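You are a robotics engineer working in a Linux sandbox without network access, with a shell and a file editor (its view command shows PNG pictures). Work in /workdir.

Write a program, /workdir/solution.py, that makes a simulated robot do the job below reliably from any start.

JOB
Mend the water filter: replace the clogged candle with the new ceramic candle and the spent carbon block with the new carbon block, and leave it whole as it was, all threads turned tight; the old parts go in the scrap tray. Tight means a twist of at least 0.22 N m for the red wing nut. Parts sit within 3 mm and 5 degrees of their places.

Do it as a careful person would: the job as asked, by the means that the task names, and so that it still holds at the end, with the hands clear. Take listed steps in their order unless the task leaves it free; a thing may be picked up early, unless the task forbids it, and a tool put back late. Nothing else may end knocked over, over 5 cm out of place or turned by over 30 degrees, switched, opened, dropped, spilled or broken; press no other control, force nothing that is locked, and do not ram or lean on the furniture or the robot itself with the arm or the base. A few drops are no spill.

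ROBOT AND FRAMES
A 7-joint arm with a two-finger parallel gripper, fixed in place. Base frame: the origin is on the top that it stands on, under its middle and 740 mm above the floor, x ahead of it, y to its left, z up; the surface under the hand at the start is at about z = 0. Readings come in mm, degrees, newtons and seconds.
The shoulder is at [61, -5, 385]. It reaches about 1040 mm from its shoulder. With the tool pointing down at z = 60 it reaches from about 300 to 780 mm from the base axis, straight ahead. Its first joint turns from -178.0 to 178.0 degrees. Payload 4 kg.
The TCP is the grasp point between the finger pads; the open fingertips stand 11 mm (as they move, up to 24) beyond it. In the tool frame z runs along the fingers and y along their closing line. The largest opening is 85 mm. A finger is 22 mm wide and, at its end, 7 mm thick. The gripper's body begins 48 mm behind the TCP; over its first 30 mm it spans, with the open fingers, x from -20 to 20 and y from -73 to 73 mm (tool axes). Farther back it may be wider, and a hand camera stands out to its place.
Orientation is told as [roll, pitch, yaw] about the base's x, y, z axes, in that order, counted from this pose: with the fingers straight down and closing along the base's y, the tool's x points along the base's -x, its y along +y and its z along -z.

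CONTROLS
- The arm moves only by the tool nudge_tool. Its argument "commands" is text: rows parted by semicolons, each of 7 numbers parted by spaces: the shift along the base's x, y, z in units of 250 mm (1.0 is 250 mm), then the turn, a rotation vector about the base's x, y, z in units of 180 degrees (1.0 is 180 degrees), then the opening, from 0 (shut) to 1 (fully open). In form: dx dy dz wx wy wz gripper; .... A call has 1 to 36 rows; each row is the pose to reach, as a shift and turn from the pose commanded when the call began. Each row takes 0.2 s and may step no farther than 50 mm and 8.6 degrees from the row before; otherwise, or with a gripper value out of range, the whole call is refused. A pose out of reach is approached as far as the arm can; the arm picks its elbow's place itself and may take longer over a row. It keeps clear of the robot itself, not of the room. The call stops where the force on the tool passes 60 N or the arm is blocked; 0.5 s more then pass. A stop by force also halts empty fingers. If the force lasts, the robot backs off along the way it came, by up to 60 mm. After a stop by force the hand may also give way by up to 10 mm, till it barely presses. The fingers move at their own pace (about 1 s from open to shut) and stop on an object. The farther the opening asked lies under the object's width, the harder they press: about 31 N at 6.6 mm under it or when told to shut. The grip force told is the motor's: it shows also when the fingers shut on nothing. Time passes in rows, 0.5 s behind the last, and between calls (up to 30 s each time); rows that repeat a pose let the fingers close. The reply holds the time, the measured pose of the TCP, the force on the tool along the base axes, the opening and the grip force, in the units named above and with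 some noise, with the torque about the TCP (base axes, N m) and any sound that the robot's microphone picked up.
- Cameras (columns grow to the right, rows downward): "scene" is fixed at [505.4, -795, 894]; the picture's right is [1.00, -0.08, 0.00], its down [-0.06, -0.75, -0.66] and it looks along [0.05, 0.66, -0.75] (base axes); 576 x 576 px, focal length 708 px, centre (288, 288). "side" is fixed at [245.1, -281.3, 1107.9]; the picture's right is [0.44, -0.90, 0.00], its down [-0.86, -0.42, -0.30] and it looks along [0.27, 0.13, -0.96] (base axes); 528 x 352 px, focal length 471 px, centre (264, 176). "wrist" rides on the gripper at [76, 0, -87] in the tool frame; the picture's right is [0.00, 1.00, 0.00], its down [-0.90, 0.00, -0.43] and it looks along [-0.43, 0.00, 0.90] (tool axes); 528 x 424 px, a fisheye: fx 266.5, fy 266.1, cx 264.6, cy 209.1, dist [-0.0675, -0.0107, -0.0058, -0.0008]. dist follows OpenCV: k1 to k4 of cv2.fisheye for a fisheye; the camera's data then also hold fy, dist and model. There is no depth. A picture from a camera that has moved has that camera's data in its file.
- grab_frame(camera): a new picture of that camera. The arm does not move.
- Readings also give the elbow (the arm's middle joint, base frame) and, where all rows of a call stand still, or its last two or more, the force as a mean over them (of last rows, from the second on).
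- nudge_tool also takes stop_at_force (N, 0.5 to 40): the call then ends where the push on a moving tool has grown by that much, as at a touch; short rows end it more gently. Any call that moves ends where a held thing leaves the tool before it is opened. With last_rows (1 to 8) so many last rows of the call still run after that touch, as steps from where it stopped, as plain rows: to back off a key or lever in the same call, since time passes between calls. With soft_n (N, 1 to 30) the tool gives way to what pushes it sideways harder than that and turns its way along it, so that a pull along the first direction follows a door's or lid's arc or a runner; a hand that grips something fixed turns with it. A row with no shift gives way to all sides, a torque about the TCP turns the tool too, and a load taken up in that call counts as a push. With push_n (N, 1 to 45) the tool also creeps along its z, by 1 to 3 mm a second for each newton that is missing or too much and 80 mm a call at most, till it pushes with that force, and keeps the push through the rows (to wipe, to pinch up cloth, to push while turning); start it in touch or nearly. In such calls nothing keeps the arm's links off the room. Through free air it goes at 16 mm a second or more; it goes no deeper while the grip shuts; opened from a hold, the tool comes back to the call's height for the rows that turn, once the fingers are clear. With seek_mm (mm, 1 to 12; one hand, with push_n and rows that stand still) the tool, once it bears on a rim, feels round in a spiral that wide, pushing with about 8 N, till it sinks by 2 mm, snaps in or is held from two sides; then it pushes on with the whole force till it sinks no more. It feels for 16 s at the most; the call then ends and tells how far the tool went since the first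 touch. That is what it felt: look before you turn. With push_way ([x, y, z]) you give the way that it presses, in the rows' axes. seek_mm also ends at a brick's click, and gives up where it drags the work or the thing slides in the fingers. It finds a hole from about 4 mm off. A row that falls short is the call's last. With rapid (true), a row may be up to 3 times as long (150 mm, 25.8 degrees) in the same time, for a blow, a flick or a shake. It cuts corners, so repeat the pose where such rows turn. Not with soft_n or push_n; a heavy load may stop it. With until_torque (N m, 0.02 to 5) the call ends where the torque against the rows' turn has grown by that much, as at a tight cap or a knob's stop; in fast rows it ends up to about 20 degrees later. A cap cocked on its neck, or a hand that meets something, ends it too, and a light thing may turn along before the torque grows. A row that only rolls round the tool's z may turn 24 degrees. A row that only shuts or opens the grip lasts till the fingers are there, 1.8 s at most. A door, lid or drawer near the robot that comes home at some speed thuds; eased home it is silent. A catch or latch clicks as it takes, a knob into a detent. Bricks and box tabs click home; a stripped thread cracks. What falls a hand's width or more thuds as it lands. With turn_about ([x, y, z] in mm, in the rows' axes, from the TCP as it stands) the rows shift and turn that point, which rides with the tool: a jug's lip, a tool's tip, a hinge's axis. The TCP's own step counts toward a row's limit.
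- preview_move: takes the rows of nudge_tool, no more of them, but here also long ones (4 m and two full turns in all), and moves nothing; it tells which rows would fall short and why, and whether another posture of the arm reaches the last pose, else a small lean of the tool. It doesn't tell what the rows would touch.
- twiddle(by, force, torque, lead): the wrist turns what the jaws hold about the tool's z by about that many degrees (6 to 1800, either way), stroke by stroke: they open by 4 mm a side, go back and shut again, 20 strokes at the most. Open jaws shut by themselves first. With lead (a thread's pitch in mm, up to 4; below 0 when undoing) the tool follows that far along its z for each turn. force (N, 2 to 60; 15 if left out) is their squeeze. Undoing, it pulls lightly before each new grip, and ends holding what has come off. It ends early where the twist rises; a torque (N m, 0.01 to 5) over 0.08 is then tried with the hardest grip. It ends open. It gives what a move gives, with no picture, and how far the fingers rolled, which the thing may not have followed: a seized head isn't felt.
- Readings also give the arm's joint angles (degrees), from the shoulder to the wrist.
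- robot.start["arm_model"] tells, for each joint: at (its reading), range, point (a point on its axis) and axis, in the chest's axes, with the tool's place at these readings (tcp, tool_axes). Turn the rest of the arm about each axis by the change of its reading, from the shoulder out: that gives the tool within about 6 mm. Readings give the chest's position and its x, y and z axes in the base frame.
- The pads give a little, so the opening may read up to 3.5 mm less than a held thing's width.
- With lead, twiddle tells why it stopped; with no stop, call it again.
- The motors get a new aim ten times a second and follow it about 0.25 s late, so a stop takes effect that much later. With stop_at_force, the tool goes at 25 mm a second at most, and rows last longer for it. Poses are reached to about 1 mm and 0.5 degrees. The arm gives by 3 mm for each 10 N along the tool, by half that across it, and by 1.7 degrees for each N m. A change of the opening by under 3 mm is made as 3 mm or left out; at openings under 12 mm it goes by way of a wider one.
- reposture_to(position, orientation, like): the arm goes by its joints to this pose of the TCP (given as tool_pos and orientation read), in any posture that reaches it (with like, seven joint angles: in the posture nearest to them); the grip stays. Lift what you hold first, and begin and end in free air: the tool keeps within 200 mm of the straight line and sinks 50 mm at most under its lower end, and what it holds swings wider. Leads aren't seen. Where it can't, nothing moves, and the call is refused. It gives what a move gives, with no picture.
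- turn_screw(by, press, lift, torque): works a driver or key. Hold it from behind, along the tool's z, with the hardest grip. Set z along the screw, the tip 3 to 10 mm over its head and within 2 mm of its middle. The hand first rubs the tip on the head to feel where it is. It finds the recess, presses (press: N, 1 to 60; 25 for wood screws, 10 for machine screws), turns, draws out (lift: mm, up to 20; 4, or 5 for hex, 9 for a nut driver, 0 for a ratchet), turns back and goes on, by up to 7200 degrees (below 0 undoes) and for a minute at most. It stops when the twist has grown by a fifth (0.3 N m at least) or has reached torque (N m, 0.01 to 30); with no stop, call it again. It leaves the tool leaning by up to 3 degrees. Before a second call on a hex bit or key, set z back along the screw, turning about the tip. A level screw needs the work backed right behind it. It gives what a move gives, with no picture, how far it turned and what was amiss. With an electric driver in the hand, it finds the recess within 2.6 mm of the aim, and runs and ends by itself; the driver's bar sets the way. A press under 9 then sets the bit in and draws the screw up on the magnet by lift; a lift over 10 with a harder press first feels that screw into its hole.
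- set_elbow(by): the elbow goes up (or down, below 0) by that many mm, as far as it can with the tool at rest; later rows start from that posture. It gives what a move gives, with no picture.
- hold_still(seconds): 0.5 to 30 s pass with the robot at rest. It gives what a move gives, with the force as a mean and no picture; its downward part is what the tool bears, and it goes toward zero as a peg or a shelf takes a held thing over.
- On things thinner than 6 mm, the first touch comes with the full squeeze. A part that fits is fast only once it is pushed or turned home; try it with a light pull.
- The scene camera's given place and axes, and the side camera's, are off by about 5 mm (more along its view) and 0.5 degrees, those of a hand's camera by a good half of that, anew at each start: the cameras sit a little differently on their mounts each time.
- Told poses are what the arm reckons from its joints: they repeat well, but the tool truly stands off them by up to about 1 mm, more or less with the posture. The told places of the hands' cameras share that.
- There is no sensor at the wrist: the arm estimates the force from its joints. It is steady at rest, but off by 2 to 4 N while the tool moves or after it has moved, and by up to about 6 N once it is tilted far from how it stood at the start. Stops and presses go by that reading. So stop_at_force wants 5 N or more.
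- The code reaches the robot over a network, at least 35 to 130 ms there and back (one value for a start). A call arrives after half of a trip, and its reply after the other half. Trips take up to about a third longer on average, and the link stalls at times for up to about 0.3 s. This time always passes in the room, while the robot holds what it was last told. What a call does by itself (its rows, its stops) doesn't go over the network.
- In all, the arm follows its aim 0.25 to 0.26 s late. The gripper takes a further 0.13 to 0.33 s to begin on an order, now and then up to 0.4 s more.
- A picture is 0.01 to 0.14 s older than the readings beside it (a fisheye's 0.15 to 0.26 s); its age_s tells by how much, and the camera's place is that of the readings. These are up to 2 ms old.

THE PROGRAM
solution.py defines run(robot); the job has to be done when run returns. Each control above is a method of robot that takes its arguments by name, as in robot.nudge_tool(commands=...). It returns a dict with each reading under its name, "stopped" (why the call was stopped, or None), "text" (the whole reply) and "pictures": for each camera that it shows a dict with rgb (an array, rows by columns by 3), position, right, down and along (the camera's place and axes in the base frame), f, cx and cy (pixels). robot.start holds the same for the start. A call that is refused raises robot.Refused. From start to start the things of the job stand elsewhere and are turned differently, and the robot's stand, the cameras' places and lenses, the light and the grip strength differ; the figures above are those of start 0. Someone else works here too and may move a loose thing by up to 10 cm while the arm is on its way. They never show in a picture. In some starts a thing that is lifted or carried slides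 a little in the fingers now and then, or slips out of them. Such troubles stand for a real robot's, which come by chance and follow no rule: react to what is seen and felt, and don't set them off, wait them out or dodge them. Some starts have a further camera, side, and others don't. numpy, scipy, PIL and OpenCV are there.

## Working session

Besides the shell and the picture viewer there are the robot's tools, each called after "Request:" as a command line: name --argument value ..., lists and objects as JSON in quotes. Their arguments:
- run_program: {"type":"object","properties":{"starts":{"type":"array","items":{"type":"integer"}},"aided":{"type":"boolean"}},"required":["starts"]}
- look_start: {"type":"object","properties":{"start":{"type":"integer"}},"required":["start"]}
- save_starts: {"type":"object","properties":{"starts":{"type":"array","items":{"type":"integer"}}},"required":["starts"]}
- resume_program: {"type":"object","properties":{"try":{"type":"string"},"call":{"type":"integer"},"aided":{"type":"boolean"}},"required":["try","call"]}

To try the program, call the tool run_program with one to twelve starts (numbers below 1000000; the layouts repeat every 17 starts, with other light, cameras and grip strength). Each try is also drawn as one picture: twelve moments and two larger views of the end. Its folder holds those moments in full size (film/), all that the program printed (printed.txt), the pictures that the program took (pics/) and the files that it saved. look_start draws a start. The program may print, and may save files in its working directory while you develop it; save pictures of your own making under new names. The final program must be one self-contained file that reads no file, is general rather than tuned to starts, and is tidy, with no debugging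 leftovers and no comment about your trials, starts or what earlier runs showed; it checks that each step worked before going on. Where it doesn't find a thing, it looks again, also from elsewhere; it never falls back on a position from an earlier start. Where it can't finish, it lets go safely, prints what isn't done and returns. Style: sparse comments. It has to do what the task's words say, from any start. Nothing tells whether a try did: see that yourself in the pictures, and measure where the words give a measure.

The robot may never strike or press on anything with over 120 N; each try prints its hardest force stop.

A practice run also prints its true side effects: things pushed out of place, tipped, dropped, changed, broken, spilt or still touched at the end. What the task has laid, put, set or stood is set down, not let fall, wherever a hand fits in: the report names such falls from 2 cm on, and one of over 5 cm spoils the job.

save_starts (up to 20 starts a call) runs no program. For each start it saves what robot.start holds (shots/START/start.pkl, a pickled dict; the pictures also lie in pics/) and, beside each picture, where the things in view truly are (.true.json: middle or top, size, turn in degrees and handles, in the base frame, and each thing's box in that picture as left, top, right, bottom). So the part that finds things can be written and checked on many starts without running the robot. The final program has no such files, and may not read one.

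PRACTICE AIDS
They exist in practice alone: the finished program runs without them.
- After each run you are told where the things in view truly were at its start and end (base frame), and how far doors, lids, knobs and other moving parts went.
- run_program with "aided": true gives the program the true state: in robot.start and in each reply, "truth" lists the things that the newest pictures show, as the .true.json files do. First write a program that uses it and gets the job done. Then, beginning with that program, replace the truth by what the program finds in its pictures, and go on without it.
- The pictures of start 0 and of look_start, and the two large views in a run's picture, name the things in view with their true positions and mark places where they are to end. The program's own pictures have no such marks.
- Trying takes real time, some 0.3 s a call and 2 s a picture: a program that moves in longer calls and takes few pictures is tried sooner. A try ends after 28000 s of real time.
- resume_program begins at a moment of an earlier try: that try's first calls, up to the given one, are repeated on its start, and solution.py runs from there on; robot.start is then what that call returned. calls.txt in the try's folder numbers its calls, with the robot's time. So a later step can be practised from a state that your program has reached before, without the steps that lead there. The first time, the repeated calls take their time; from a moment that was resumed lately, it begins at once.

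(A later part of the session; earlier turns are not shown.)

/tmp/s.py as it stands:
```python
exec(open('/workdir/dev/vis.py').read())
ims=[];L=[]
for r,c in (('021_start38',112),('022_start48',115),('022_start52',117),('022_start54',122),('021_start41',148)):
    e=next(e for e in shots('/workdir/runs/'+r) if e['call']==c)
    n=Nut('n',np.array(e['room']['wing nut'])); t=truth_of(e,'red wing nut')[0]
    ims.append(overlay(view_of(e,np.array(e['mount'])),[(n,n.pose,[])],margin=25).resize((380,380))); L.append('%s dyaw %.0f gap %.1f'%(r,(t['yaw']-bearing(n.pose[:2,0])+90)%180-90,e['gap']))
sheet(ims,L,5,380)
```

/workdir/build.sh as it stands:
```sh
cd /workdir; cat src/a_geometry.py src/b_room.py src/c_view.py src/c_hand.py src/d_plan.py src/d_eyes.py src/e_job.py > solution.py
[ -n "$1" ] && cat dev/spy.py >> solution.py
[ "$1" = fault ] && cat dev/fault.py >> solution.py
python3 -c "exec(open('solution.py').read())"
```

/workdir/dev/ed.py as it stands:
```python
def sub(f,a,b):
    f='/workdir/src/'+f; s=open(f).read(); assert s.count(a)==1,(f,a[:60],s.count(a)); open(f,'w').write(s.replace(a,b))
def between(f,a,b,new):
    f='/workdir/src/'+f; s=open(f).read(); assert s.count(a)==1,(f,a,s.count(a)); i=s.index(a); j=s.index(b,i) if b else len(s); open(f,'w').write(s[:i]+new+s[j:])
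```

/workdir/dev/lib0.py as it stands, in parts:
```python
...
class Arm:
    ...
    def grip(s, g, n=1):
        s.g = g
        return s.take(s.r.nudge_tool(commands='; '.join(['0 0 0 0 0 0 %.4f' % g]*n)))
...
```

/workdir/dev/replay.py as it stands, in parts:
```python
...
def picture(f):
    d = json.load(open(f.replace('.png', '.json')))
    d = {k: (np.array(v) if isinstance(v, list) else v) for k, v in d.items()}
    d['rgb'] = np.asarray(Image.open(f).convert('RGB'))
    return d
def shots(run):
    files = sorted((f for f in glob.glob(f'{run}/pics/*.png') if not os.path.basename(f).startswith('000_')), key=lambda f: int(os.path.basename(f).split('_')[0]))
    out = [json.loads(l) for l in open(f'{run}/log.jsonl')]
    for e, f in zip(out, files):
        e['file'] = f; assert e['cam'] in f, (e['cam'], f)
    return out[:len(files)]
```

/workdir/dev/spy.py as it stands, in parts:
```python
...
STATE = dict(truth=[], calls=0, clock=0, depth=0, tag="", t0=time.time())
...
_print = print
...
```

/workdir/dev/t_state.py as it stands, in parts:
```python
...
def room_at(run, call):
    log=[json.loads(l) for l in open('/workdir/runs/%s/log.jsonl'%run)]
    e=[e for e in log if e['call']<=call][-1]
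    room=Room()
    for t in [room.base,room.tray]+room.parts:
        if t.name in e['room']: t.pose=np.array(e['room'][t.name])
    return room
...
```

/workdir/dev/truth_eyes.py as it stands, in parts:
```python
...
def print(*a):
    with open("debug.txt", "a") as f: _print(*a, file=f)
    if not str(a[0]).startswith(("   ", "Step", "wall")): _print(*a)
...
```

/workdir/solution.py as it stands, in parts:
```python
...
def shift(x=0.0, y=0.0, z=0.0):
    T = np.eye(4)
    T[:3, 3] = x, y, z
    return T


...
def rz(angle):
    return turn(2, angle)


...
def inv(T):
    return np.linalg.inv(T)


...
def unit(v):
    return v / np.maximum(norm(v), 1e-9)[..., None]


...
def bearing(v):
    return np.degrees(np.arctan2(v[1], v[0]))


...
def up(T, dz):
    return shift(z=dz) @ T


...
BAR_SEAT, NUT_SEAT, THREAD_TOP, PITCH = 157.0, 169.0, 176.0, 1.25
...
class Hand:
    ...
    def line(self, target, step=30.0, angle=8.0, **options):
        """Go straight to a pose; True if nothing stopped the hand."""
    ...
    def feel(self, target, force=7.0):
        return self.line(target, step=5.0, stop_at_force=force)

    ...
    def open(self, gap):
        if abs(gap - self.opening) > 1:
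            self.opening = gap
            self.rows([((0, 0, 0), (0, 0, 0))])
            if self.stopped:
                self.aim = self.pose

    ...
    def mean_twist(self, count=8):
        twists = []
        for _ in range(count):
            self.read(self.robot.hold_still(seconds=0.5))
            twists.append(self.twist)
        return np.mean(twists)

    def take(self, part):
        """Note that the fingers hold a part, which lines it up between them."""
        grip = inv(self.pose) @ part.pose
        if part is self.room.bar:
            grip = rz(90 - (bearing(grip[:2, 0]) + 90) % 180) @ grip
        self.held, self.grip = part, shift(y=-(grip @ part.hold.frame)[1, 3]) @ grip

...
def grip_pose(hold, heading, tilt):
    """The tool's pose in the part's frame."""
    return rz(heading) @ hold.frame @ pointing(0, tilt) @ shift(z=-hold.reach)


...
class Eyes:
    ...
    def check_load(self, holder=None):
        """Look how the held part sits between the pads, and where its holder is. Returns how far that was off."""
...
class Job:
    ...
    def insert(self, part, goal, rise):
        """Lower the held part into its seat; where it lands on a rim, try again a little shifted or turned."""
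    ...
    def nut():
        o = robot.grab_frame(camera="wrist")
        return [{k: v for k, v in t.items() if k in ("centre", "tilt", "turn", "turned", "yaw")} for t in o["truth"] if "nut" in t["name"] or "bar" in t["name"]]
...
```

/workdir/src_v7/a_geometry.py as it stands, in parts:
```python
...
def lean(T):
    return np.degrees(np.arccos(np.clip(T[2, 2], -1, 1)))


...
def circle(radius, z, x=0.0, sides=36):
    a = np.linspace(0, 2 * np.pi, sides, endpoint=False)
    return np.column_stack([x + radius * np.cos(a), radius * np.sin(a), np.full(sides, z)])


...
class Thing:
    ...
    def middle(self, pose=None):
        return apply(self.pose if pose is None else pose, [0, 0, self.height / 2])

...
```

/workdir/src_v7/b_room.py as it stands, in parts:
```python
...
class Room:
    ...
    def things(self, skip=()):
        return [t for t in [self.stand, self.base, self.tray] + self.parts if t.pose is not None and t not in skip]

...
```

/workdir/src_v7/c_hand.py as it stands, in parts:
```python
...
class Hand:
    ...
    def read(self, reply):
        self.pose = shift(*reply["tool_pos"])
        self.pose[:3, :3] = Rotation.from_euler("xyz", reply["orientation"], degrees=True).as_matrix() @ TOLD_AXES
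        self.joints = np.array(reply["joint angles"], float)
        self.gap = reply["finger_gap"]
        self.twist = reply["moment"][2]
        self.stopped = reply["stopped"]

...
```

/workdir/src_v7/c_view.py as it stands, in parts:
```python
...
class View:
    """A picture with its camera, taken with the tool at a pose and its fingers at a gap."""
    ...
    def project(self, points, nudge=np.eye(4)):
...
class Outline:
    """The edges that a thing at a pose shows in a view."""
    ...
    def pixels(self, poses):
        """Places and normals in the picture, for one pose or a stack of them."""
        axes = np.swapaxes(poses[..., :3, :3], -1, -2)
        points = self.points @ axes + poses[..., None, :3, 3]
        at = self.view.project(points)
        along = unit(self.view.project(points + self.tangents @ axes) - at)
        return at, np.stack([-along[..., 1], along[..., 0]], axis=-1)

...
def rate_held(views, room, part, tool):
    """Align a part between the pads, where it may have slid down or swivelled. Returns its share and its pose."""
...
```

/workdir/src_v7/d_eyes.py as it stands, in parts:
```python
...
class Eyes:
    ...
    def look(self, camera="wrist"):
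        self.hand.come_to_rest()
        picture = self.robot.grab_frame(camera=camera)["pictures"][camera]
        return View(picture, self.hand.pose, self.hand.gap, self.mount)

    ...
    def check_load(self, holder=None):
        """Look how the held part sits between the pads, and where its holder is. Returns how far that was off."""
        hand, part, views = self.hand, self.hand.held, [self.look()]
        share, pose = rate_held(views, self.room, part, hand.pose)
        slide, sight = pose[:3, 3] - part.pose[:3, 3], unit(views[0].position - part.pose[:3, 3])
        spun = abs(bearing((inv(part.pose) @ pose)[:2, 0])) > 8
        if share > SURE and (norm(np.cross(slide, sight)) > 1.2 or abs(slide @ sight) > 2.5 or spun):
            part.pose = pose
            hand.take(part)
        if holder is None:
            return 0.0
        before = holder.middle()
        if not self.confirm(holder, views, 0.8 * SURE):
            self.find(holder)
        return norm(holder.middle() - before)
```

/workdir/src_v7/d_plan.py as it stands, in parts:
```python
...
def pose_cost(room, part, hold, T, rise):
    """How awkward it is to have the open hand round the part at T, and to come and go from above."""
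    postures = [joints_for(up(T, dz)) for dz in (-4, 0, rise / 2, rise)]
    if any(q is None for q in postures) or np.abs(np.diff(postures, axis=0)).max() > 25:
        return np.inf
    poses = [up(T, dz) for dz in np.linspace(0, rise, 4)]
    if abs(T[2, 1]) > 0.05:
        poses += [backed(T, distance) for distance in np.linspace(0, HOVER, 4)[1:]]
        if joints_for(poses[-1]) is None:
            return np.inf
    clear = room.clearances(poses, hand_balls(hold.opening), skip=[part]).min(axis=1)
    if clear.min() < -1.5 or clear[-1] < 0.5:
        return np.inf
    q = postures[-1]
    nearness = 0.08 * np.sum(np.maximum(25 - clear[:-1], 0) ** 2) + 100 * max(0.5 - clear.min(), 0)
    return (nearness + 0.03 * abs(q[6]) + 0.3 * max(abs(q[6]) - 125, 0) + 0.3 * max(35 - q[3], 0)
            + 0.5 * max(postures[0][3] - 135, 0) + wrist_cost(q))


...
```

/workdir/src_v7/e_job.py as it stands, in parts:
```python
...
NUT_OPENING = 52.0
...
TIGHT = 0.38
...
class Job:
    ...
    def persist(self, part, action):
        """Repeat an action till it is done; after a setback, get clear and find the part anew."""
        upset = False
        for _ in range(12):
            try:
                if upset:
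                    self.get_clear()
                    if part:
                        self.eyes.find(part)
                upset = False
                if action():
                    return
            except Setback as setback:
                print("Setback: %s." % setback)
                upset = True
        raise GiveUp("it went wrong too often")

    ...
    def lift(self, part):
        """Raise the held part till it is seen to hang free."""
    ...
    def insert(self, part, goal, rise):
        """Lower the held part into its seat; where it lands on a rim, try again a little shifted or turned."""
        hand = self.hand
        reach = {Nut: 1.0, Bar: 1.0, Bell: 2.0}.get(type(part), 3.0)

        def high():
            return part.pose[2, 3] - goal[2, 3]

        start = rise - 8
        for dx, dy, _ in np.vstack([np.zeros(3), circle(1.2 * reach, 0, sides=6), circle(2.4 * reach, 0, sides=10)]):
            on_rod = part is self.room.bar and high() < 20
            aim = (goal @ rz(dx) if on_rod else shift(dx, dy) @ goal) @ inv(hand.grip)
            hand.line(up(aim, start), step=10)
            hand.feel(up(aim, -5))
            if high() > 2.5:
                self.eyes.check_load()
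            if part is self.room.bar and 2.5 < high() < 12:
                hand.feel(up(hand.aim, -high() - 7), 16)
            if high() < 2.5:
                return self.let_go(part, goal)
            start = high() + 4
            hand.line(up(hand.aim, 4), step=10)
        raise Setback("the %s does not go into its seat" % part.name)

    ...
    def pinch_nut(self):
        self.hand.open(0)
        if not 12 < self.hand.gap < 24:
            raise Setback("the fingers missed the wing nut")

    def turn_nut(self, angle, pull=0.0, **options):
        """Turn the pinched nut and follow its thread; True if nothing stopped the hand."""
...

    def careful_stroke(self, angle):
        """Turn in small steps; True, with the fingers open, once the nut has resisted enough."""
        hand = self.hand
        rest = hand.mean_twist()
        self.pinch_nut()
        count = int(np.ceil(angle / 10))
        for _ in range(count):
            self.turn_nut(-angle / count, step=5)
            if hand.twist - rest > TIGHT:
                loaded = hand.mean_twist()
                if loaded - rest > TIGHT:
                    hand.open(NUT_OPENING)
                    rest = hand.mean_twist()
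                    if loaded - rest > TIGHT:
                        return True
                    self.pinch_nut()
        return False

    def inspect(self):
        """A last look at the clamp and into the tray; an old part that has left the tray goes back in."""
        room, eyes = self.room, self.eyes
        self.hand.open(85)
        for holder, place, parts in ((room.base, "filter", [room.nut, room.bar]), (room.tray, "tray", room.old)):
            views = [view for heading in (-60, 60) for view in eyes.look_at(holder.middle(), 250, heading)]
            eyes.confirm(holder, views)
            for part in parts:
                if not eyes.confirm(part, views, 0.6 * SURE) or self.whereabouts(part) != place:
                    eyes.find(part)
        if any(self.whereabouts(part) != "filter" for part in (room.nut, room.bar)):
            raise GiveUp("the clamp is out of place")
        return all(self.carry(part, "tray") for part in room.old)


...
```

Request:
resume_program --try "036_start282" --call 729 --aided true

```text
start 282: the program ran to its end; ended at 1218 s after 95 calls; force stops 0; side effects: twin nut is still touched; picture: runs/037_start282/film.png
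truly, at the start (base frame, mm): filter base middle [684.0, -229.0, 94.0], turned 101.0 degrees; new ceramic candle middle [782.0, -567.0, 55.0], turned -72.0 degrees; filter bell middle [703.0, -292.0, 98.0], turned 101.0 degrees; new carbon block middle [893.0, -419.0, 54.0], turned -97.0 degrees; filter bell middle [681.0, -180.0, 98.0], turned 101.0 degrees; clamp bar middle [692.0, -236.0, 163.0], turned 101.0 degrees; red wing nut middle [692.0, -236.0, 178.0], turned 101.0 degrees; clogged candle middle [703.0, -292.0, 85.0], turned 101.0 degrees; spent carbon block middle [681.0, -180.0, 84.0], turned 101.0 degrees; twin scrap top [375.0, 21.0, 4.0], turned 135.0 degrees
truly, at the end (base frame, mm): filter base middle [689.0, -224.0, 96.0], turned 80.0 degrees; new ceramic candle middle [684.0, -290.0, 87.0], turned -110.0 degrees; filter bell middle [684.0, -290.0, 99.0], turned 76.0 degrees; new carbon block middle [703.0, -178.0, 86.0], turned -28.0 degrees; filter bell middle [703.0, -178.0, 99.0], turned 80.0 degrees; clamp bar middle [696.0, -235.0, 165.0], turned 80.0 degrees; red wing nut middle [697.0, -235.0, 180.0], turned -48.0 degrees; clogged candle middle [406.0, -9.0, 59.0], turned 45.0 degrees; spent carbon block middle [343.0, 52.0, 58.0], turned 150.0 degrees; twin scrap top [375.0, 21.0, 4.0], turned 135.0 degrees; leaflet middle [502.0, -593.0, 133.0], turned 134.0 degrees
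[ 691.4 -236.4  195.6] 52.4 [{'centre': [691.0, -236.0, 163.0], 'yaw': 101.0, 'tilt': 0}, {'centre': [692.0, -236.0, 178.0], 'yaw': 17.0, 'tilt': 0}]
rest -0.03 spin 0.02620574263761455
0 0.19 15.5 22.4 [0.12] [] [{'centre': [691.0, -236.0, 163.0], 'yaw': 101.0, 'tilt': 0}, {'centre': [692.0, -236.0, 178.0], 'yaw': 17.0, 'tilt': 0}]
1 1.06 19.2 22.8 [0.54] [] [{'centre': [691.0, -236.0, 163.0], 'yaw': 101.0, 'tilt': 0}, {'centre': [692.0, -236.0, 178.0], 'yaw': 15.0, 'tilt': 0}]
2 1.05 22.0 23.4 [0.56] [] [{'centre': [691.0, -236.0, 163.0], 'yaw': 101.0, 'tilt': 0}, {'centre': [692.0, -236.0, 178.0], 'yaw': 10.0, 'tilt': 0}]
3 1.41 23.9 22.3 [0.64] [] [{'centre': [690.0, -236.0, 163.0], 'yaw': 100.0, 'tilt': 0}, {'centre': [691.0, -236.0, 178.0], 'yaw': 2.0, 'tilt': 0}]
4 1.58 24.8 23.1 [0.88] [] [{'centre': [690.0, -236.0, 163.0], 'yaw': 99.0, 'tilt': 0}, {'centre': [690.0, -236.0, 178.0], 'yaw': -6.0, 'tilt': 0}]
5 1.57 26.5 23.1 [0.90] [] [{'centre': [689.0, -236.0, 163.0], 'yaw': 97.0, 'tilt': 0}, {'centre': [689.0, -236.0, 178.0], 'yaw': -14.0, 'tilt': 0}]
6 1.5 27.6 23.1 [0.71] [] [{'centre': [688.0, -235.0, 163.0], 'yaw': 94.0, 'tilt': 0}, {'centre': [689.0, -234.0, 178.0], 'yaw': -23.0, 'tilt': 0}]
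7 1.55 28.0 22.8 [0.78] [] [{'centre': [689.0, -235.0, 163.0], 'yaw': 88.0, 'tilt': 0}, {'centre': [689.0, -234.0, 178.0], 'yaw': -32.0, 'tilt': 0}]
8 1.56 28.4 22.3 [0.85] [] [{'centre': [688.0, -234.0, 163.0], 'yaw': 84.0, 'tilt': 0}, {'centre': [688.0, -234.0, 178.0], 'yaw': -42.0, 'tilt': 0}]
9 0.61 30.0 23.0 [0.60] [] [{'centre': [689.0, -234.0, 163.0], 'yaw': 80.0, 'tilt': 0}, {'centre': [689.0, -233.0, 178.0], 'yaw': -47.0, 'tilt': 0}]
10 0.58 29.3 22.1 [0.57] [] [{'centre': [689.0, -234.0, 163.0], 'yaw': 80.0, 'tilt': 0}, {'centre': [689.0, -233.0, 178.0], 'yaw': -48.0, 'tilt': 0}]
11 0.4 27.6 23.2 [0.27] [] [{'centre': [689.0, -234.0, 163.0], 'yaw': 80.0, 'tilt': 0}, {'centre': [689.0, -233.0, 178.0], 'yaw': -48.0, 'tilt': 0}]
12 0.35 28.4 23.1 [0.26] [] [{'centre': [689.0, -234.0, 163.0], 'yaw': 80.0, 'tilt': 0}, {'centre': [689.0, -233.0, 178.0], 'yaw': -48.0, 'tilt': 0}]
13 0.14 14.4 22.4 [0.03] [] [{'centre': [696.0, -235.0, 165.0], 'yaw': 80.0, 'tilt': 2}, {'centre': [697.0, -235.0, 180.0], 'yaw': -48.0, 'tilt': 2}]
```

Request:
resume_program --try "035_start273" --call 475 --aided true

```text
start 273: the program ran to its end; ended at 770 s after 1 calls; force stops 0; side effects: twin nut is still touched; picture: runs/038_start273/film.png
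truly, at the start (base frame, mm): filter base middle [347.0, -154.0, 94.0], turned -35.0 degrees; new ceramic candle middle [224.0, 13.0, 55.0], turned 37.0 degrees; filter bell middle [290.0, -121.0, 98.0], turned -35.0 degrees; new carbon block middle [238.0, 229.0, 54.0], turned 27.0 degrees; filter bell middle [383.0, -187.0, 98.0], turned -35.0 degrees; clamp bar middle [337.0, -154.0, 163.0], turned -35.0 degrees; red wing nut middle [337.0, -154.0, 178.0], turned -35.0 degrees; clogged candle middle [290.0, -121.0, 85.0], turned -35.0 degrees; spent carbon block middle [383.0, -187.0, 84.0], turned -35.0 degrees; twin scrap top [615.0, -304.0, 4.0], turned -45.0 degrees; scrap tray middle [615.0, -304.0, 18.0], turned -45.0 degrees
truly, at the end (base frame, mm): filter base middle [347.0, -154.0, 94.0], turned -35.0 degrees; new ceramic candle middle [290.0, -121.0, 85.0], turned 107.0 degrees; filter bell middle [290.0, -121.0, 98.0], turned -36.0 degrees; new carbon block middle [382.0, -187.0, 84.0], turned -84.0 degrees; filter bell middle [384.0, -188.0, 98.0], turned -36.0 degrees; clamp bar middle [337.0, -154.0, 163.0], turned -35.0 degrees; red wing nut middle [338.0, -154.0, 195.0], turned -36.0 degrees; clogged candle middle [646.0, -335.0, 59.0], turned -45.0 degrees; spent carbon block middle [585.0, -273.0, 58.0], turned -60.0 degrees; twin scrap top [615.0, -304.0, 4.0], turned -45.0 degrees; scrap tray middle [615.0, -304.0, 18.0], turned -45.0 degrees
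[ 337.3 -154.2  211.6] 16.4 [{'centre': [337.0, -154.0, 163.0], 'yaw': -35.0, 'tilt': 0}, {'centre': [338.0, -154.0, 195.0], 'yaw': -36.0, 'tilt': 1}]
```

```bash
cd /workdir && grep -E "^(47[6-9]|48[0-5]) " runs/036_start273/calls.log | cut -c1-200; python3 - <<'EOF'
import json
e=[json.loads(l) for l in open('runs/036_start273/log.jsonl')]
e=[x for x in e if x['call']==479][0]
open('dev/probe_ins.py','w').write('''

ROOM0, MOUNT0 = %r, %r
def _run(robot):
    job = Job(robot); room, hand, nut = job.room, job.hand, job.room.nut
    job.eyes.mount = np.array(MOUNT0)
    for t in [room.base, room.tray] + room.parts: t.pose = np.array(ROOM0[t.name])
    hand.opening = 0
    nut.pose = hand.pose @ inv(grip_pose(nut.hold, 0, 0)); hand.take(nut)
    _print(hand.pose[:3, 3], robot.start["orientation"], robot.start["force"])
    job.eyes.check_load(room.base)
    _print("grip", hand.grip[:3, 3].round(2))
    goal = shift(*room.base.pose[:2, 3], THREAD_TOP) @ rz(bearing(nut.pose[:2, 0]))
    goal = shift(*(hand.pose @ hand.grip - goal)[:2, 3]) @ goal
    try:
        job.insert(nut, goal, 25)
    except Setback as s:
        _print(s)
''' % (e['room'], e['mount']))
EOF
sh build.sh dev; cat dev/probe_ins.py >> solution.py
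```

```text
476 repos 773.1 [409.1,-99.9,227.1] [0.0,-0.1,154.5] [-0.4,0.5,-0.8] [-0.11,-0.12,-0.14] 16.4 42.1 j=[-16, 22, 1, 117, 0, 41, -9] 
477 repos 775.2 [335.7,-153.1,226.6] [0.0,-0.1,144.6] [0.1,0.7,-1.0] [-0.12,-0.02,-0.14] 16.4 41.5 j=[-29, 17, 1, 125, 0, 37, -6] 
478 hold_ 776.3 [335.8,-153.1,226.6] [0.0,-0.1,144.6] [0.0,0.6,-1.3] [-0.1,-0.05,-0.14] 16.4 41.3 j=[-29, 17, 1, 125, 0, 37, -6] 
480 nudge 777.4 [335.8,-153.1,226.6] [0.0,-0.1,144.6] [0.2,0.6,-1.1] [-0.12,-0.01,-0.14] 16.4 41.8 j=[-29, 17, 1, 125, 0, 37, -6] 
481 nudge 778.1 [336.1,-153.1,219.5] [0.0,-0.2,144.6] [-1.3,0.4,0.5] [-0.06,-0.29,-0.14] 16.4 41.9 j=[-29, 18, 1, 126, 0, 36, -6] 
482 nudge 779.8 [336.4,-153.9,202.7] [0.0,0.2,144.6] [-0.2,0.0,1.8] [0.01,-0.11,-0.06] 16.4 41.9 j=[-29, 21, 1, 127, -1, 32, -5] stopped in row 5: the force on the tool changed by as much as was asked
483 nudge 781.0 [336.4,-153.9,202.6] [0.0,0.2,144.6] [-0.5,0.1,1.1] [0.02,-0.1,-0.06] 39.2 0.1 j=[-29, 21, 1, 127, -1, 32, -5] 
484 nudge 782.0 [336.6,-154.1,212.8] [0.0,0.2,144.6] [-0.5,0.4,-1.4] [-0.07,-0.04,-0.2] 39.2 0.0 j=[-29, 19, 1, 127, -1, 34, -5] 
485 nudge 783.3 [335.7,-153.6,257.7] [0.0,0.2,144.6] [-0.3,0.0,-1.5] [0.06,-0.06,-0.1] 39.2 0.0 j=[-28, 13, 1, 123, 0, 44, -6] 
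```

Request:
resume_program --try "035_start273" --call 471 --aided true

```text
start 273: the program ran to its end; ended at 774 s after 7 calls; force stops 0; side effects: none; picture: runs/039_start273/film.png
truly, at the start (base frame, mm): filter base middle [347.0, -154.0, 94.0], turned -35.0 degrees; new ceramic candle middle [224.0, 13.0, 55.0], turned 37.0 degrees; filter bell middle [290.0, -121.0, 98.0], turned -35.0 degrees; new carbon block middle [238.0, 229.0, 54.0], turned 27.0 degrees; filter bell middle [383.0, -187.0, 98.0], turned -35.0 degrees; clamp bar middle [337.0, -154.0, 163.0], turned -35.0 degrees; red wing nut middle [337.0, -154.0, 178.0], turned -35.0 degrees; clogged candle middle [290.0, -121.0, 85.0], turned -35.0 degrees; spent carbon block middle [383.0, -187.0, 84.0], turned -35.0 degrees; twin scrap top [615.0, -304.0, 4.0], turned -45.0 degrees; scrap tray middle [615.0, -304.0, 18.0], turned -45.0 degrees
truly, at the end (base frame, mm): filter base middle [347.0, -154.0, 94.0], turned -35.0 degrees; new ceramic candle middle [290.0, -121.0, 85.0], turned 107.0 degrees; filter bell middle [290.0, -121.0, 98.0], turned -36.0 degrees; new carbon block middle [382.0, -187.0, 84.0], turned -84.0 degrees; filter bell middle [384.0, -188.0, 98.0], turned -36.0 degrees; clamp bar middle [337.0, -154.0, 163.0], turned -35.0 degrees; red wing nut middle [337.0, -154.0, 185.0], turned -36.0 degrees; clogged candle middle [646.0, -335.0, 59.0], turned -45.0 degrees; spent carbon block middle [585.0, -273.0, 58.0], turned -60.0 degrees; twin scrap top [615.0, -304.0, 4.0], turned -45.0 degrees; scrap tray middle [615.0, -304.0, 18.0], turned -45.0 degrees
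[ 337.  -154.2  226.3] [-0.3, 0.1, 144.5] [0.3, 0.2, -1.2]
grip [ 0. -0. 26.]
sim 774 s, real 1509 s
```

```bash
cd /workdir && ls runs/038_start273/pics | tail -5; ls runs/038_start273/pics | wc -l; sed -n '470,500p;556,592p' runs/035_start273/calls.txt | awk '{printf "%s:%s(%s) ", $1, substr($4,1,1), $2} END{print ""}'; cat > dev/probe_look.py <<'EOF'


def run(robot):
    print(robot.start["text"])
    o = robot.grab_frame(camera="wrist")
    print([{k: v for k, v in t.items() if k in ("centre", "tilt", "yaw")} for t in o["truth"] if "nut" in t["name"]])
EOF
sh build.sh; cat dev/probe_look.py >> solution.py
```

```text
521_wrist.json
521_wrist.png
522_wrist.json
522_wrist.png
4
470:g(765.7) 471:n(766.9) 472:n(767.6) 473:n(769.0) 474:h(770.0) 475:g(770.1) 476:n(771.1) 477:n(771.9) 478:n(773.0) 479:h(774.0) 480:g(774.1) 481:n(775.1) 482:n(775.8) 483:n(777.0) 484:h(778.0) 485:g(778.1) 486:n(779.2) 487:n(779.9) 488:n(781.0) 489:h(782.1) 490:g(782.1) 491:n(783.2) 492:n(783.9) 493:n(785.1) 494:h(786.1) 495:g(786.2) 496:n(787.2) 497:n(788.0) 498:n(789.2) 499:h(790.3) 500:g(790.3) 556:n(837.0) 557:n(838.1) 558:h(839.2) 559:h(840.3) 560:g(840.4) 561:n(842.4) 562:n(843.6) 563:n(844.7) 564:n(845.7) 565:r(851.3) 566:h(852.4) 567:g(852.4) 568:r(863.2) 569:h(864.3) 570:g(864.3) 571:r(871.0) 572:h(872.1) 573:g(872.1) 574:r(884.2) 575:h(885.2) 576:g(885.3) 577:r(891.4) 578:h(892.4) 579:g(892.5) 580:n(900.4) 581:r(905.7) 582:n(907.3) 583:h(908.3) 584:h(909.4) 585:g(909.5) 586:n(910.3) 587:n(912.2) 588:n(913.7) 589:n(914.9) 590:n(917.1) 591:r(924.3) 592:h(925.3) 
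```

Request:
resume_program --try "035_start273" --call 488 --aided true

```text
start 273: the program ran to its end; ended at 781 s after 1 calls; force stops 0; side effects: twin nut is still touched; picture: runs/040_start273/film.png
truly, at the start (base frame, mm): filter base middle [347.0, -154.0, 94.0], turned -35.0 degrees; new ceramic candle middle [224.0, 13.0, 55.0], turned 37.0 degrees; filter bell middle [290.0, -121.0, 98.0], turned -35.0 degrees; new carbon block middle [238.0, 229.0, 54.0], turned 27.0 degrees; filter bell middle [383.0, -187.0, 98.0], turned -35.0 degrees; clamp bar middle [337.0, -154.0, 163.0], turned -35.0 degrees; red wing nut middle [337.0, -154.0, 178.0], turned -35.0 degrees; clogged candle middle [290.0, -121.0, 85.0], turned -35.0 degrees; spent carbon block middle [383.0, -187.0, 84.0], turned -35.0 degrees; twin scrap top [615.0, -304.0, 4.0], turned -45.0 degrees; scrap tray middle [615.0, -304.0, 18.0], turned -45.0 degrees
truly, at the end (base frame, mm): filter base middle [347.0, -154.0, 94.0], turned -35.0 degrees; new ceramic candle middle [290.0, -121.0, 85.0], turned 107.0 degrees; filter bell middle [290.0, -121.0, 98.0], turned -36.0 degrees; new carbon block middle [382.0, -187.0, 84.0], turned -84.0 degrees; filter bell middle [384.0, -188.0, 98.0], turned -36.0 degrees; clamp bar middle [337.0, -154.0, 163.0], turned -35.0 degrees; red wing nut middle [335.0, -152.0, 196.0], turned -36.0 degrees; clogged candle middle [646.0, -335.0, 59.0], turned -45.0 degrees; spent carbon block middle [585.0, -273.0, 58.0], turned -60.0 degrees; twin scrap top [615.0, -304.0, 4.0], turned -45.0 degrees; scrap tray middle [615.0, -304.0, 18.0], turned -45.0 degrees
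clock: 781.0
tool_pos: [334.7, -151.6, 213.1]
orientation: [-0.3, 0.2, 144.5]
force: [0.8, -0.2, 0.4]
moment: [-0.06, 0.09, -0.09]
finger_gap: 16.4
gripper_force: 42.5
joint angles: [-28.4, 18.9, 1.4, 127.0, -1.3, 33.9, -4.8]
elbow: [176.9, -69.0, 783.0]
joints allow a turn about the tool's z of: [260.0, -260.0]
chest position: [-0.0, 0.1, 384.8]
chest axes: [[1.0, 0.0, 0.0], [0.0, 1.0, 0.0], [0.0, 0.0, 1.0]]
stopped in row 3: the force on the tool changed by as much as was asked; the commanded pose now lies on the row's line, as far along as the tool got
[{'centre': [335.0, -152.0, 196.0], 'yaw': -36.0, 'tilt': 2}]
```

Request:
resume_program --try "035_start273" --call 587 --aided true

```text
start 273: the program ran to its end; ended at 912 s after 1 calls; force stops 0; side effects: twin base is still touched; picture: runs/041_start273/film.png
truly, at the start (base frame, mm): filter base middle [347.0, -154.0, 94.0], turned -35.0 degrees; new ceramic candle middle [224.0, 13.0, 55.0], turned 37.0 degrees; filter bell middle [290.0, -121.0, 98.0], turned -35.0 degrees; new carbon block middle [238.0, 229.0, 54.0], turned 27.0 degrees; filter bell middle [383.0, -187.0, 98.0], turned -35.0 degrees; clamp bar middle [337.0, -154.0, 163.0], turned -35.0 degrees; red wing nut middle [337.0, -154.0, 178.0], turned -35.0 degrees; clogged candle middle [290.0, -121.0, 85.0], turned -35.0 degrees; spent carbon block middle [383.0, -187.0, 84.0], turned -35.0 degrees; twin scrap top [615.0, -304.0, 4.0], turned -45.0 degrees; scrap tray middle [615.0, -304.0, 18.0], turned -45.0 degrees
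truly, at the end (base frame, mm): filter base middle [347.0, -154.0, 94.0], turned -35.0 degrees; new ceramic candle middle [290.0, -121.0, 85.0], turned 107.0 degrees; filter bell middle [290.0, -121.0, 98.0], turned -36.0 degrees; new carbon block middle [383.0, -187.0, 84.0], turned -84.0 degrees; filter bell middle [384.0, -187.0, 98.0], turned -36.0 degrees; clamp bar middle [337.0, -155.0, 163.0], turned -35.0 degrees; red wing nut middle [391.0, -97.0, 9.0], turned 16.0 degrees; clogged candle middle [646.0, -335.0, 59.0], turned -45.0 degrees; spent carbon block middle [585.0, -273.0, 58.0], turned -60.0 degrees; twin scrap top [615.0, -304.0, 4.0], turned -45.0 degrees; scrap tray middle [615.0, -304.0, 18.0], turned -45.0 degrees; leaflet middle [423.0, 349.0, 133.0], turned -42.0 degrees
clock: 912.2
tool_pos: [395.6, -95.7, 50.3]
orientation: [0.1, -9.9, -163.3]
force: [0.0, 0.9, 1.5]
moment: [-0.17, -0.12, -0.08]
finger_gap: 39.2
gripper_force: 0.9
joint angles: [-10.4, 49.1, 2.2, 116.8, 8.1, 23.0, 20.9]
elbow: [371.9, -63.0, 660.0]
joints allow a turn about the tool's z of: [270.0, -210.0]
chest position: [-0.0, 0.1, 384.8]
chest axes: [[1.0, 0.0, 0.0], [0.0, 1.0, 0.0], [0.0, 0.0, 1.0]]
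stopped in row 7: the force on the tool changed by as much as was asked; the commanded pose now lies on the row's line, as far along as the tool got
[{'centre': [391.0, -97.0, 9.0], 'yaw': 16.0, 'tilt': 0}]
```

```bash
cd /workdir && cat > dev/t_273.py <<'EOF'
exec(open('/workdir/dev/t_state.py').read())
sys.path.insert(0,'dev'); import replay,glob
from PIL import Image
log=[json.loads(l) for l in open('runs/036_start273/log.jsonl')]
mount=np.array(log[-1]['mount']); crops=[]
for run,pos,ori in (('038',[337.3,-154.2,211.6],None),('040',[334.7,-151.6,213.1],None)):
    f=sorted(glob.glob('runs/%s_start273/pics/*wrist.png'%run))[-1]
    pic=replay.picture(f)
    cam=shift(*pic['position']); cam[:3,:3]=Rotation.from_matrix(np.column_stack([pic['right'],pic['down'],pic['along']])).as_matrix()
    e=[x for x in log if x['call']==479][0]
    p0=replay.picture([s for s in replay.shots('runs/036_start273') if s['call']==479][0]['file'])
    c0=shift(*p0['position']); c0[:3,:3]=Rotation.from_matrix(np.column_stack([p0['right'],p0['down'],p0['along']])).as_matrix()
    tool=cam@inv(c0)@np.array(e['pose'])
    room=room_at('036_start273',479); nut=room.nut
    nut.pose=tool@inv(grip_pose(nut.hold,0,0))
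    v=View(pic,tool,16.4,mount)
    share,pose=rate_held([v],room,nut,tool)
    print(run,tool[:3,3].round(1),'share %.2f'%share,(inv(tool)@pose)[:3,3].round(1),'spin %.0f'%bearing((inv(nut.pose)@pose)[:2,0]),'lean %.0f'%lean(pose))
    S=8; u,w=v.project(nut.middle()).astype(int); x0,y0=u-45,w-45
    for T,col in ((nut.pose,(0,255,0)),(pose,(0,255,255))):
        im=cv2.resize(pic['rgb'][y0:y0+90,x0:x0+90],None,fx=S//2*1.5,fy=S//2*1.5,interpolation=cv2.INTER_CUBIC); k=S//2*1.5
        for a in Outline(v,nut,T,room.things([nut])).pixels(T)[0]: cv2.circle(im,(int((a[0]-x0+.5)*k),int((a[1]-y0+.5)*k)),2,col,-1)
        crops.append(im)
Image.fromarray(np.vstack([np.hstack(crops[:2]),np.hstack(crops[2:])])).save('pics/t273.png')
EOF
python3 dev/t_273.py; grep -h "check_load" runs/03[0346]_*/debug.txt | grep -o "grip \[.*" | awk -F'[][, ]+' '$4>15 && $4<33 {printf "%d\n", $4+0.5}' | sort -n | uniq -c | tr '\n' ';'
```

```text
038 [ 337.4 -153.9  211.6] share 0.47 [ 1.3  0.2 24.6] spin 0 lean 0
040 [ 334.2 -151.5  212.9] share 0.49 [ 1.6  0.2 24.2] spin 0 lean 0
      1 15;      2 16;      8 17;      6 18;      7 19;     16 20;      3 21;     10 22;      4 23;     10 24;     16 25;    170 26;     20 27;     43 28;      4 29;      5 30;      3 32;
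```

View /workdir/pics/t273.png

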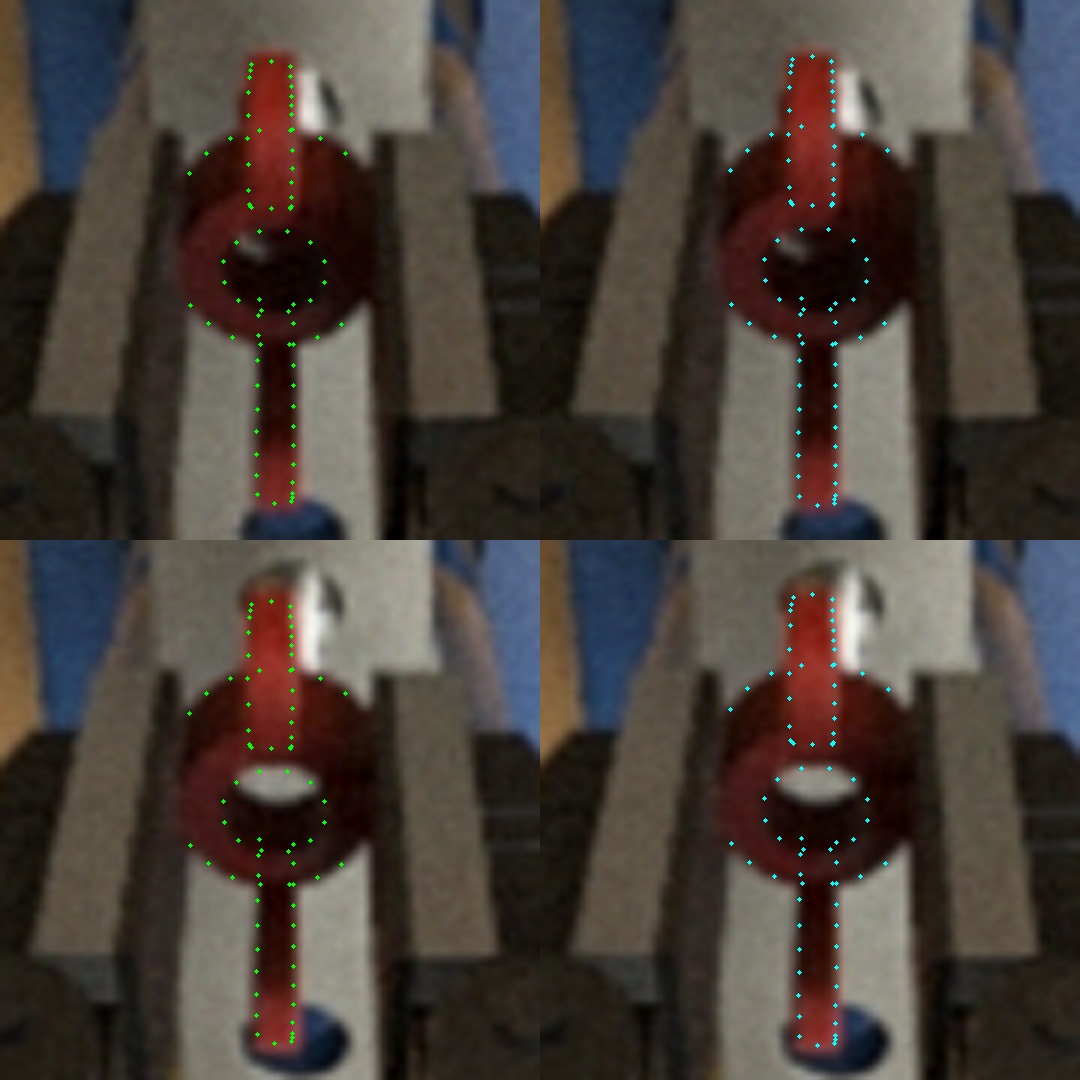

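```bash
cd /workdir && python3 - <<'EOF'
exec(open('dev/ed.py').read())
sub('d_eyes.py','''        slide, sight = pose[:3, 3] - part.pose[:3, 3], unit(views[0].position - part.pose[:3, 3])
''','''        sight, along = unit(views[0].position - part.pose[:3, 3]), hand.pose[:3, 2]
        # Blur makes a part look larger, as if it had risen into the hand.
        pose = shift(*-sight * np.clip((pose - part.pose)[:3, 3] @ along / (sight @ along), 0, 5)) @ pose
        slide = (pose - part.pose)[:3, 3]
''')
sub('d_plan.py','''    nearness = 0.08 * np.sum(np.maximum(25 - clear[:-1], 0) ** 2) + 100 * max(0.5 - clear.min(), 0)
''','''    nearness = np.sum(0.08 * np.maximum(25 - clear[:-1], 0) ** 2 + 40 * np.maximum(3 - clear[:-1], 0))
    nearness += 100 * max(0.5 - clear.min(), 0)
''')
sub('e_job.py','for _ in range(12):\n            try:','for _ in range(16):\n            try:')
sub('e_job.py','''        reach = {Nut: 1.0, Bar: 1.0, Bell: 2.0}.get(type(part), 3.0)
''','''        reach = {Nut: 1.0, Bar: 1.0, Bell: 2.0}.get(type(part), 3.0)
        home = 5.0 if part is self.room.nut else 2.5
''')
sub('e_job.py','''            if high() > 2.5:
                self.eyes.check_load()
            if part is self.room.bar and 2.5 < high() < 12:''','''            if high() > home:
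                self.eyes.check_load()
            if part is self.room.bar and home < high() < 12:''')
sub('e_job.py','            if high() < 2.5:\n','            if high() < home:\n')
between('e_job.py','    def careful_stroke(self, angle):','    def inspect(self):','''    def careful_stroke(self, angle):
        """Turn in small steps; True, with the fingers open, once the nut has resisted enough.

        The twist peaks with each step and then eases. Either two high peaks or a lasting twist will do.
        """
        hand = self.hand
        rest, peaks = hand.mean_twist(), 0
        self.pinch_nut()
        count = int(np.ceil(angle / 10))
        for _ in range(count):
            self.turn_nut(-angle / count, step=5)
            peaks += hand.twist - rest > 2 * TIGHT
            if peaks == 2:
                hand.open(NUT_OPENING)
                return True
            if hand.twist - rest > TIGHT:
                loaded = hand.mean_twist()
                if loaded - rest > TIGHT:
                    hand.open(NUT_OPENING)
                    rest = hand.mean_twist()
                    if loaded - rest > TIGHT:
                        return True
                    self.pinch_nut()
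        return False

''')
s=open('dev/probe_ins.py').read()
s=s[:s.index('    _print(hand.pose[:3, 3]')]+'''    hand.line(up(hand.aim, 15))
    for off in ((1.6, 0), (0, -2), (-2, 1.5), (2.5, 1), (-1.2, -1.2), (0, 3)):
        goal = shift(*room.base.pose[:2, 3] + off, THREAD_TOP) @ rz(bearing(nut.pose[:2, 0]))
        c = STATE["calls"]
        hand.line(up(goal, 25) @ inv(hand.grip))
        try:
            job.insert(nut, goal, 25)
        except Setback as s:
            _print(off, s); return
        job.eyes.look()
        _print(off, "calls", STATE["calls"] - c, [t["centre"] for t in STATE["truth"] if "nut" in t["name"]])
        nut.pose = shift(*room.base.pose[:2, 3], THREAD_TOP) @ rz(bearing(nut.pose[:2, 0]))
        T = shift(*room.base.pose[:2, 3], THREAD_TOP + 26); T[:3, :3] = hand.aim[:3, :3]
        hand.line(up(T, 30)); hand.feel(T); hand.open(0); hand.take(nut); job.lift(nut)
'''
open('dev/probe_ins.py','w').write(s)
EOF
sh build.sh dev; cat dev/probe_ins.py >> solution.py
```

```text
(no output)
```

Request:
resume_program --try "035_start273" --call 475 --aided true

```text
start 273: the program ran to its end; ended at 1083 s after 360 calls; force stops 0; side effects: twin nut is still touched; picture: runs/042_start273/film.png
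truly, at the start (base frame, mm): filter base middle [347.0, -154.0, 94.0], turned -35.0 degrees; new ceramic candle middle [224.0, 13.0, 55.0], turned 37.0 degrees; filter bell middle [290.0, -121.0, 98.0], turned -35.0 degrees; new carbon block middle [238.0, 229.0, 54.0], turned 27.0 degrees; filter bell middle [383.0, -187.0, 98.0], turned -35.0 degrees; clamp bar middle [337.0, -154.0, 163.0], turned -35.0 degrees; red wing nut middle [337.0, -154.0, 178.0], turned -35.0 degrees; clogged candle middle [290.0, -121.0, 85.0], turned -35.0 degrees; spent carbon block middle [383.0, -187.0, 84.0], turned -35.0 degrees; twin scrap top [615.0, -304.0, 4.0], turned -45.0 degrees; scrap tray middle [615.0, -304.0, 18.0], turned -45.0 degrees
truly, at the end (base frame, mm): filter base middle [347.0, -154.0, 94.0], turned -36.0 degrees; new ceramic candle middle [290.0, -121.0, 85.0], turned 106.0 degrees; filter bell middle [289.0, -121.0, 98.0], turned -36.0 degrees; new carbon block middle [382.0, -188.0, 84.0], turned -84.0 degrees; filter bell middle [382.0, -187.0, 98.0], turned -36.0 degrees; clamp bar middle [336.0, -154.0, 163.0], turned -35.0 degrees; red wing nut middle [336.0, -155.0, 210.0], turned -17.0 degrees; clogged candle middle [646.0, -335.0, 59.0], turned -45.0 degrees; spent carbon block middle [585.0, -273.0, 58.0], turned -60.0 degrees; twin scrap top [615.0, -304.0, 4.0], turned -45.0 degrees; scrap tray middle [615.0, -304.0, 18.0], turned -45.0 degrees
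(1.6, 0) calls 24 [[337.0, -154.0, 185.0]]
(0, -2) calls 53 [[336.0, -154.0, 185.0]]
(-2, 1.5) calls 89 [[336.0, -155.0, 185.0]]
(2.5, 1) calls 29 [[337.0, -154.0, 185.0]]
(-1.2, -1.2) calls 51 [[336.0, -154.0, 185.0]]
(0, 3) calls 74 [[336.0, -154.0, 185.0]]
sim 1083 s, real 1051 s
```

```bash
cd /workdir && sh build.sh dev && echo built
```

```text
built
```

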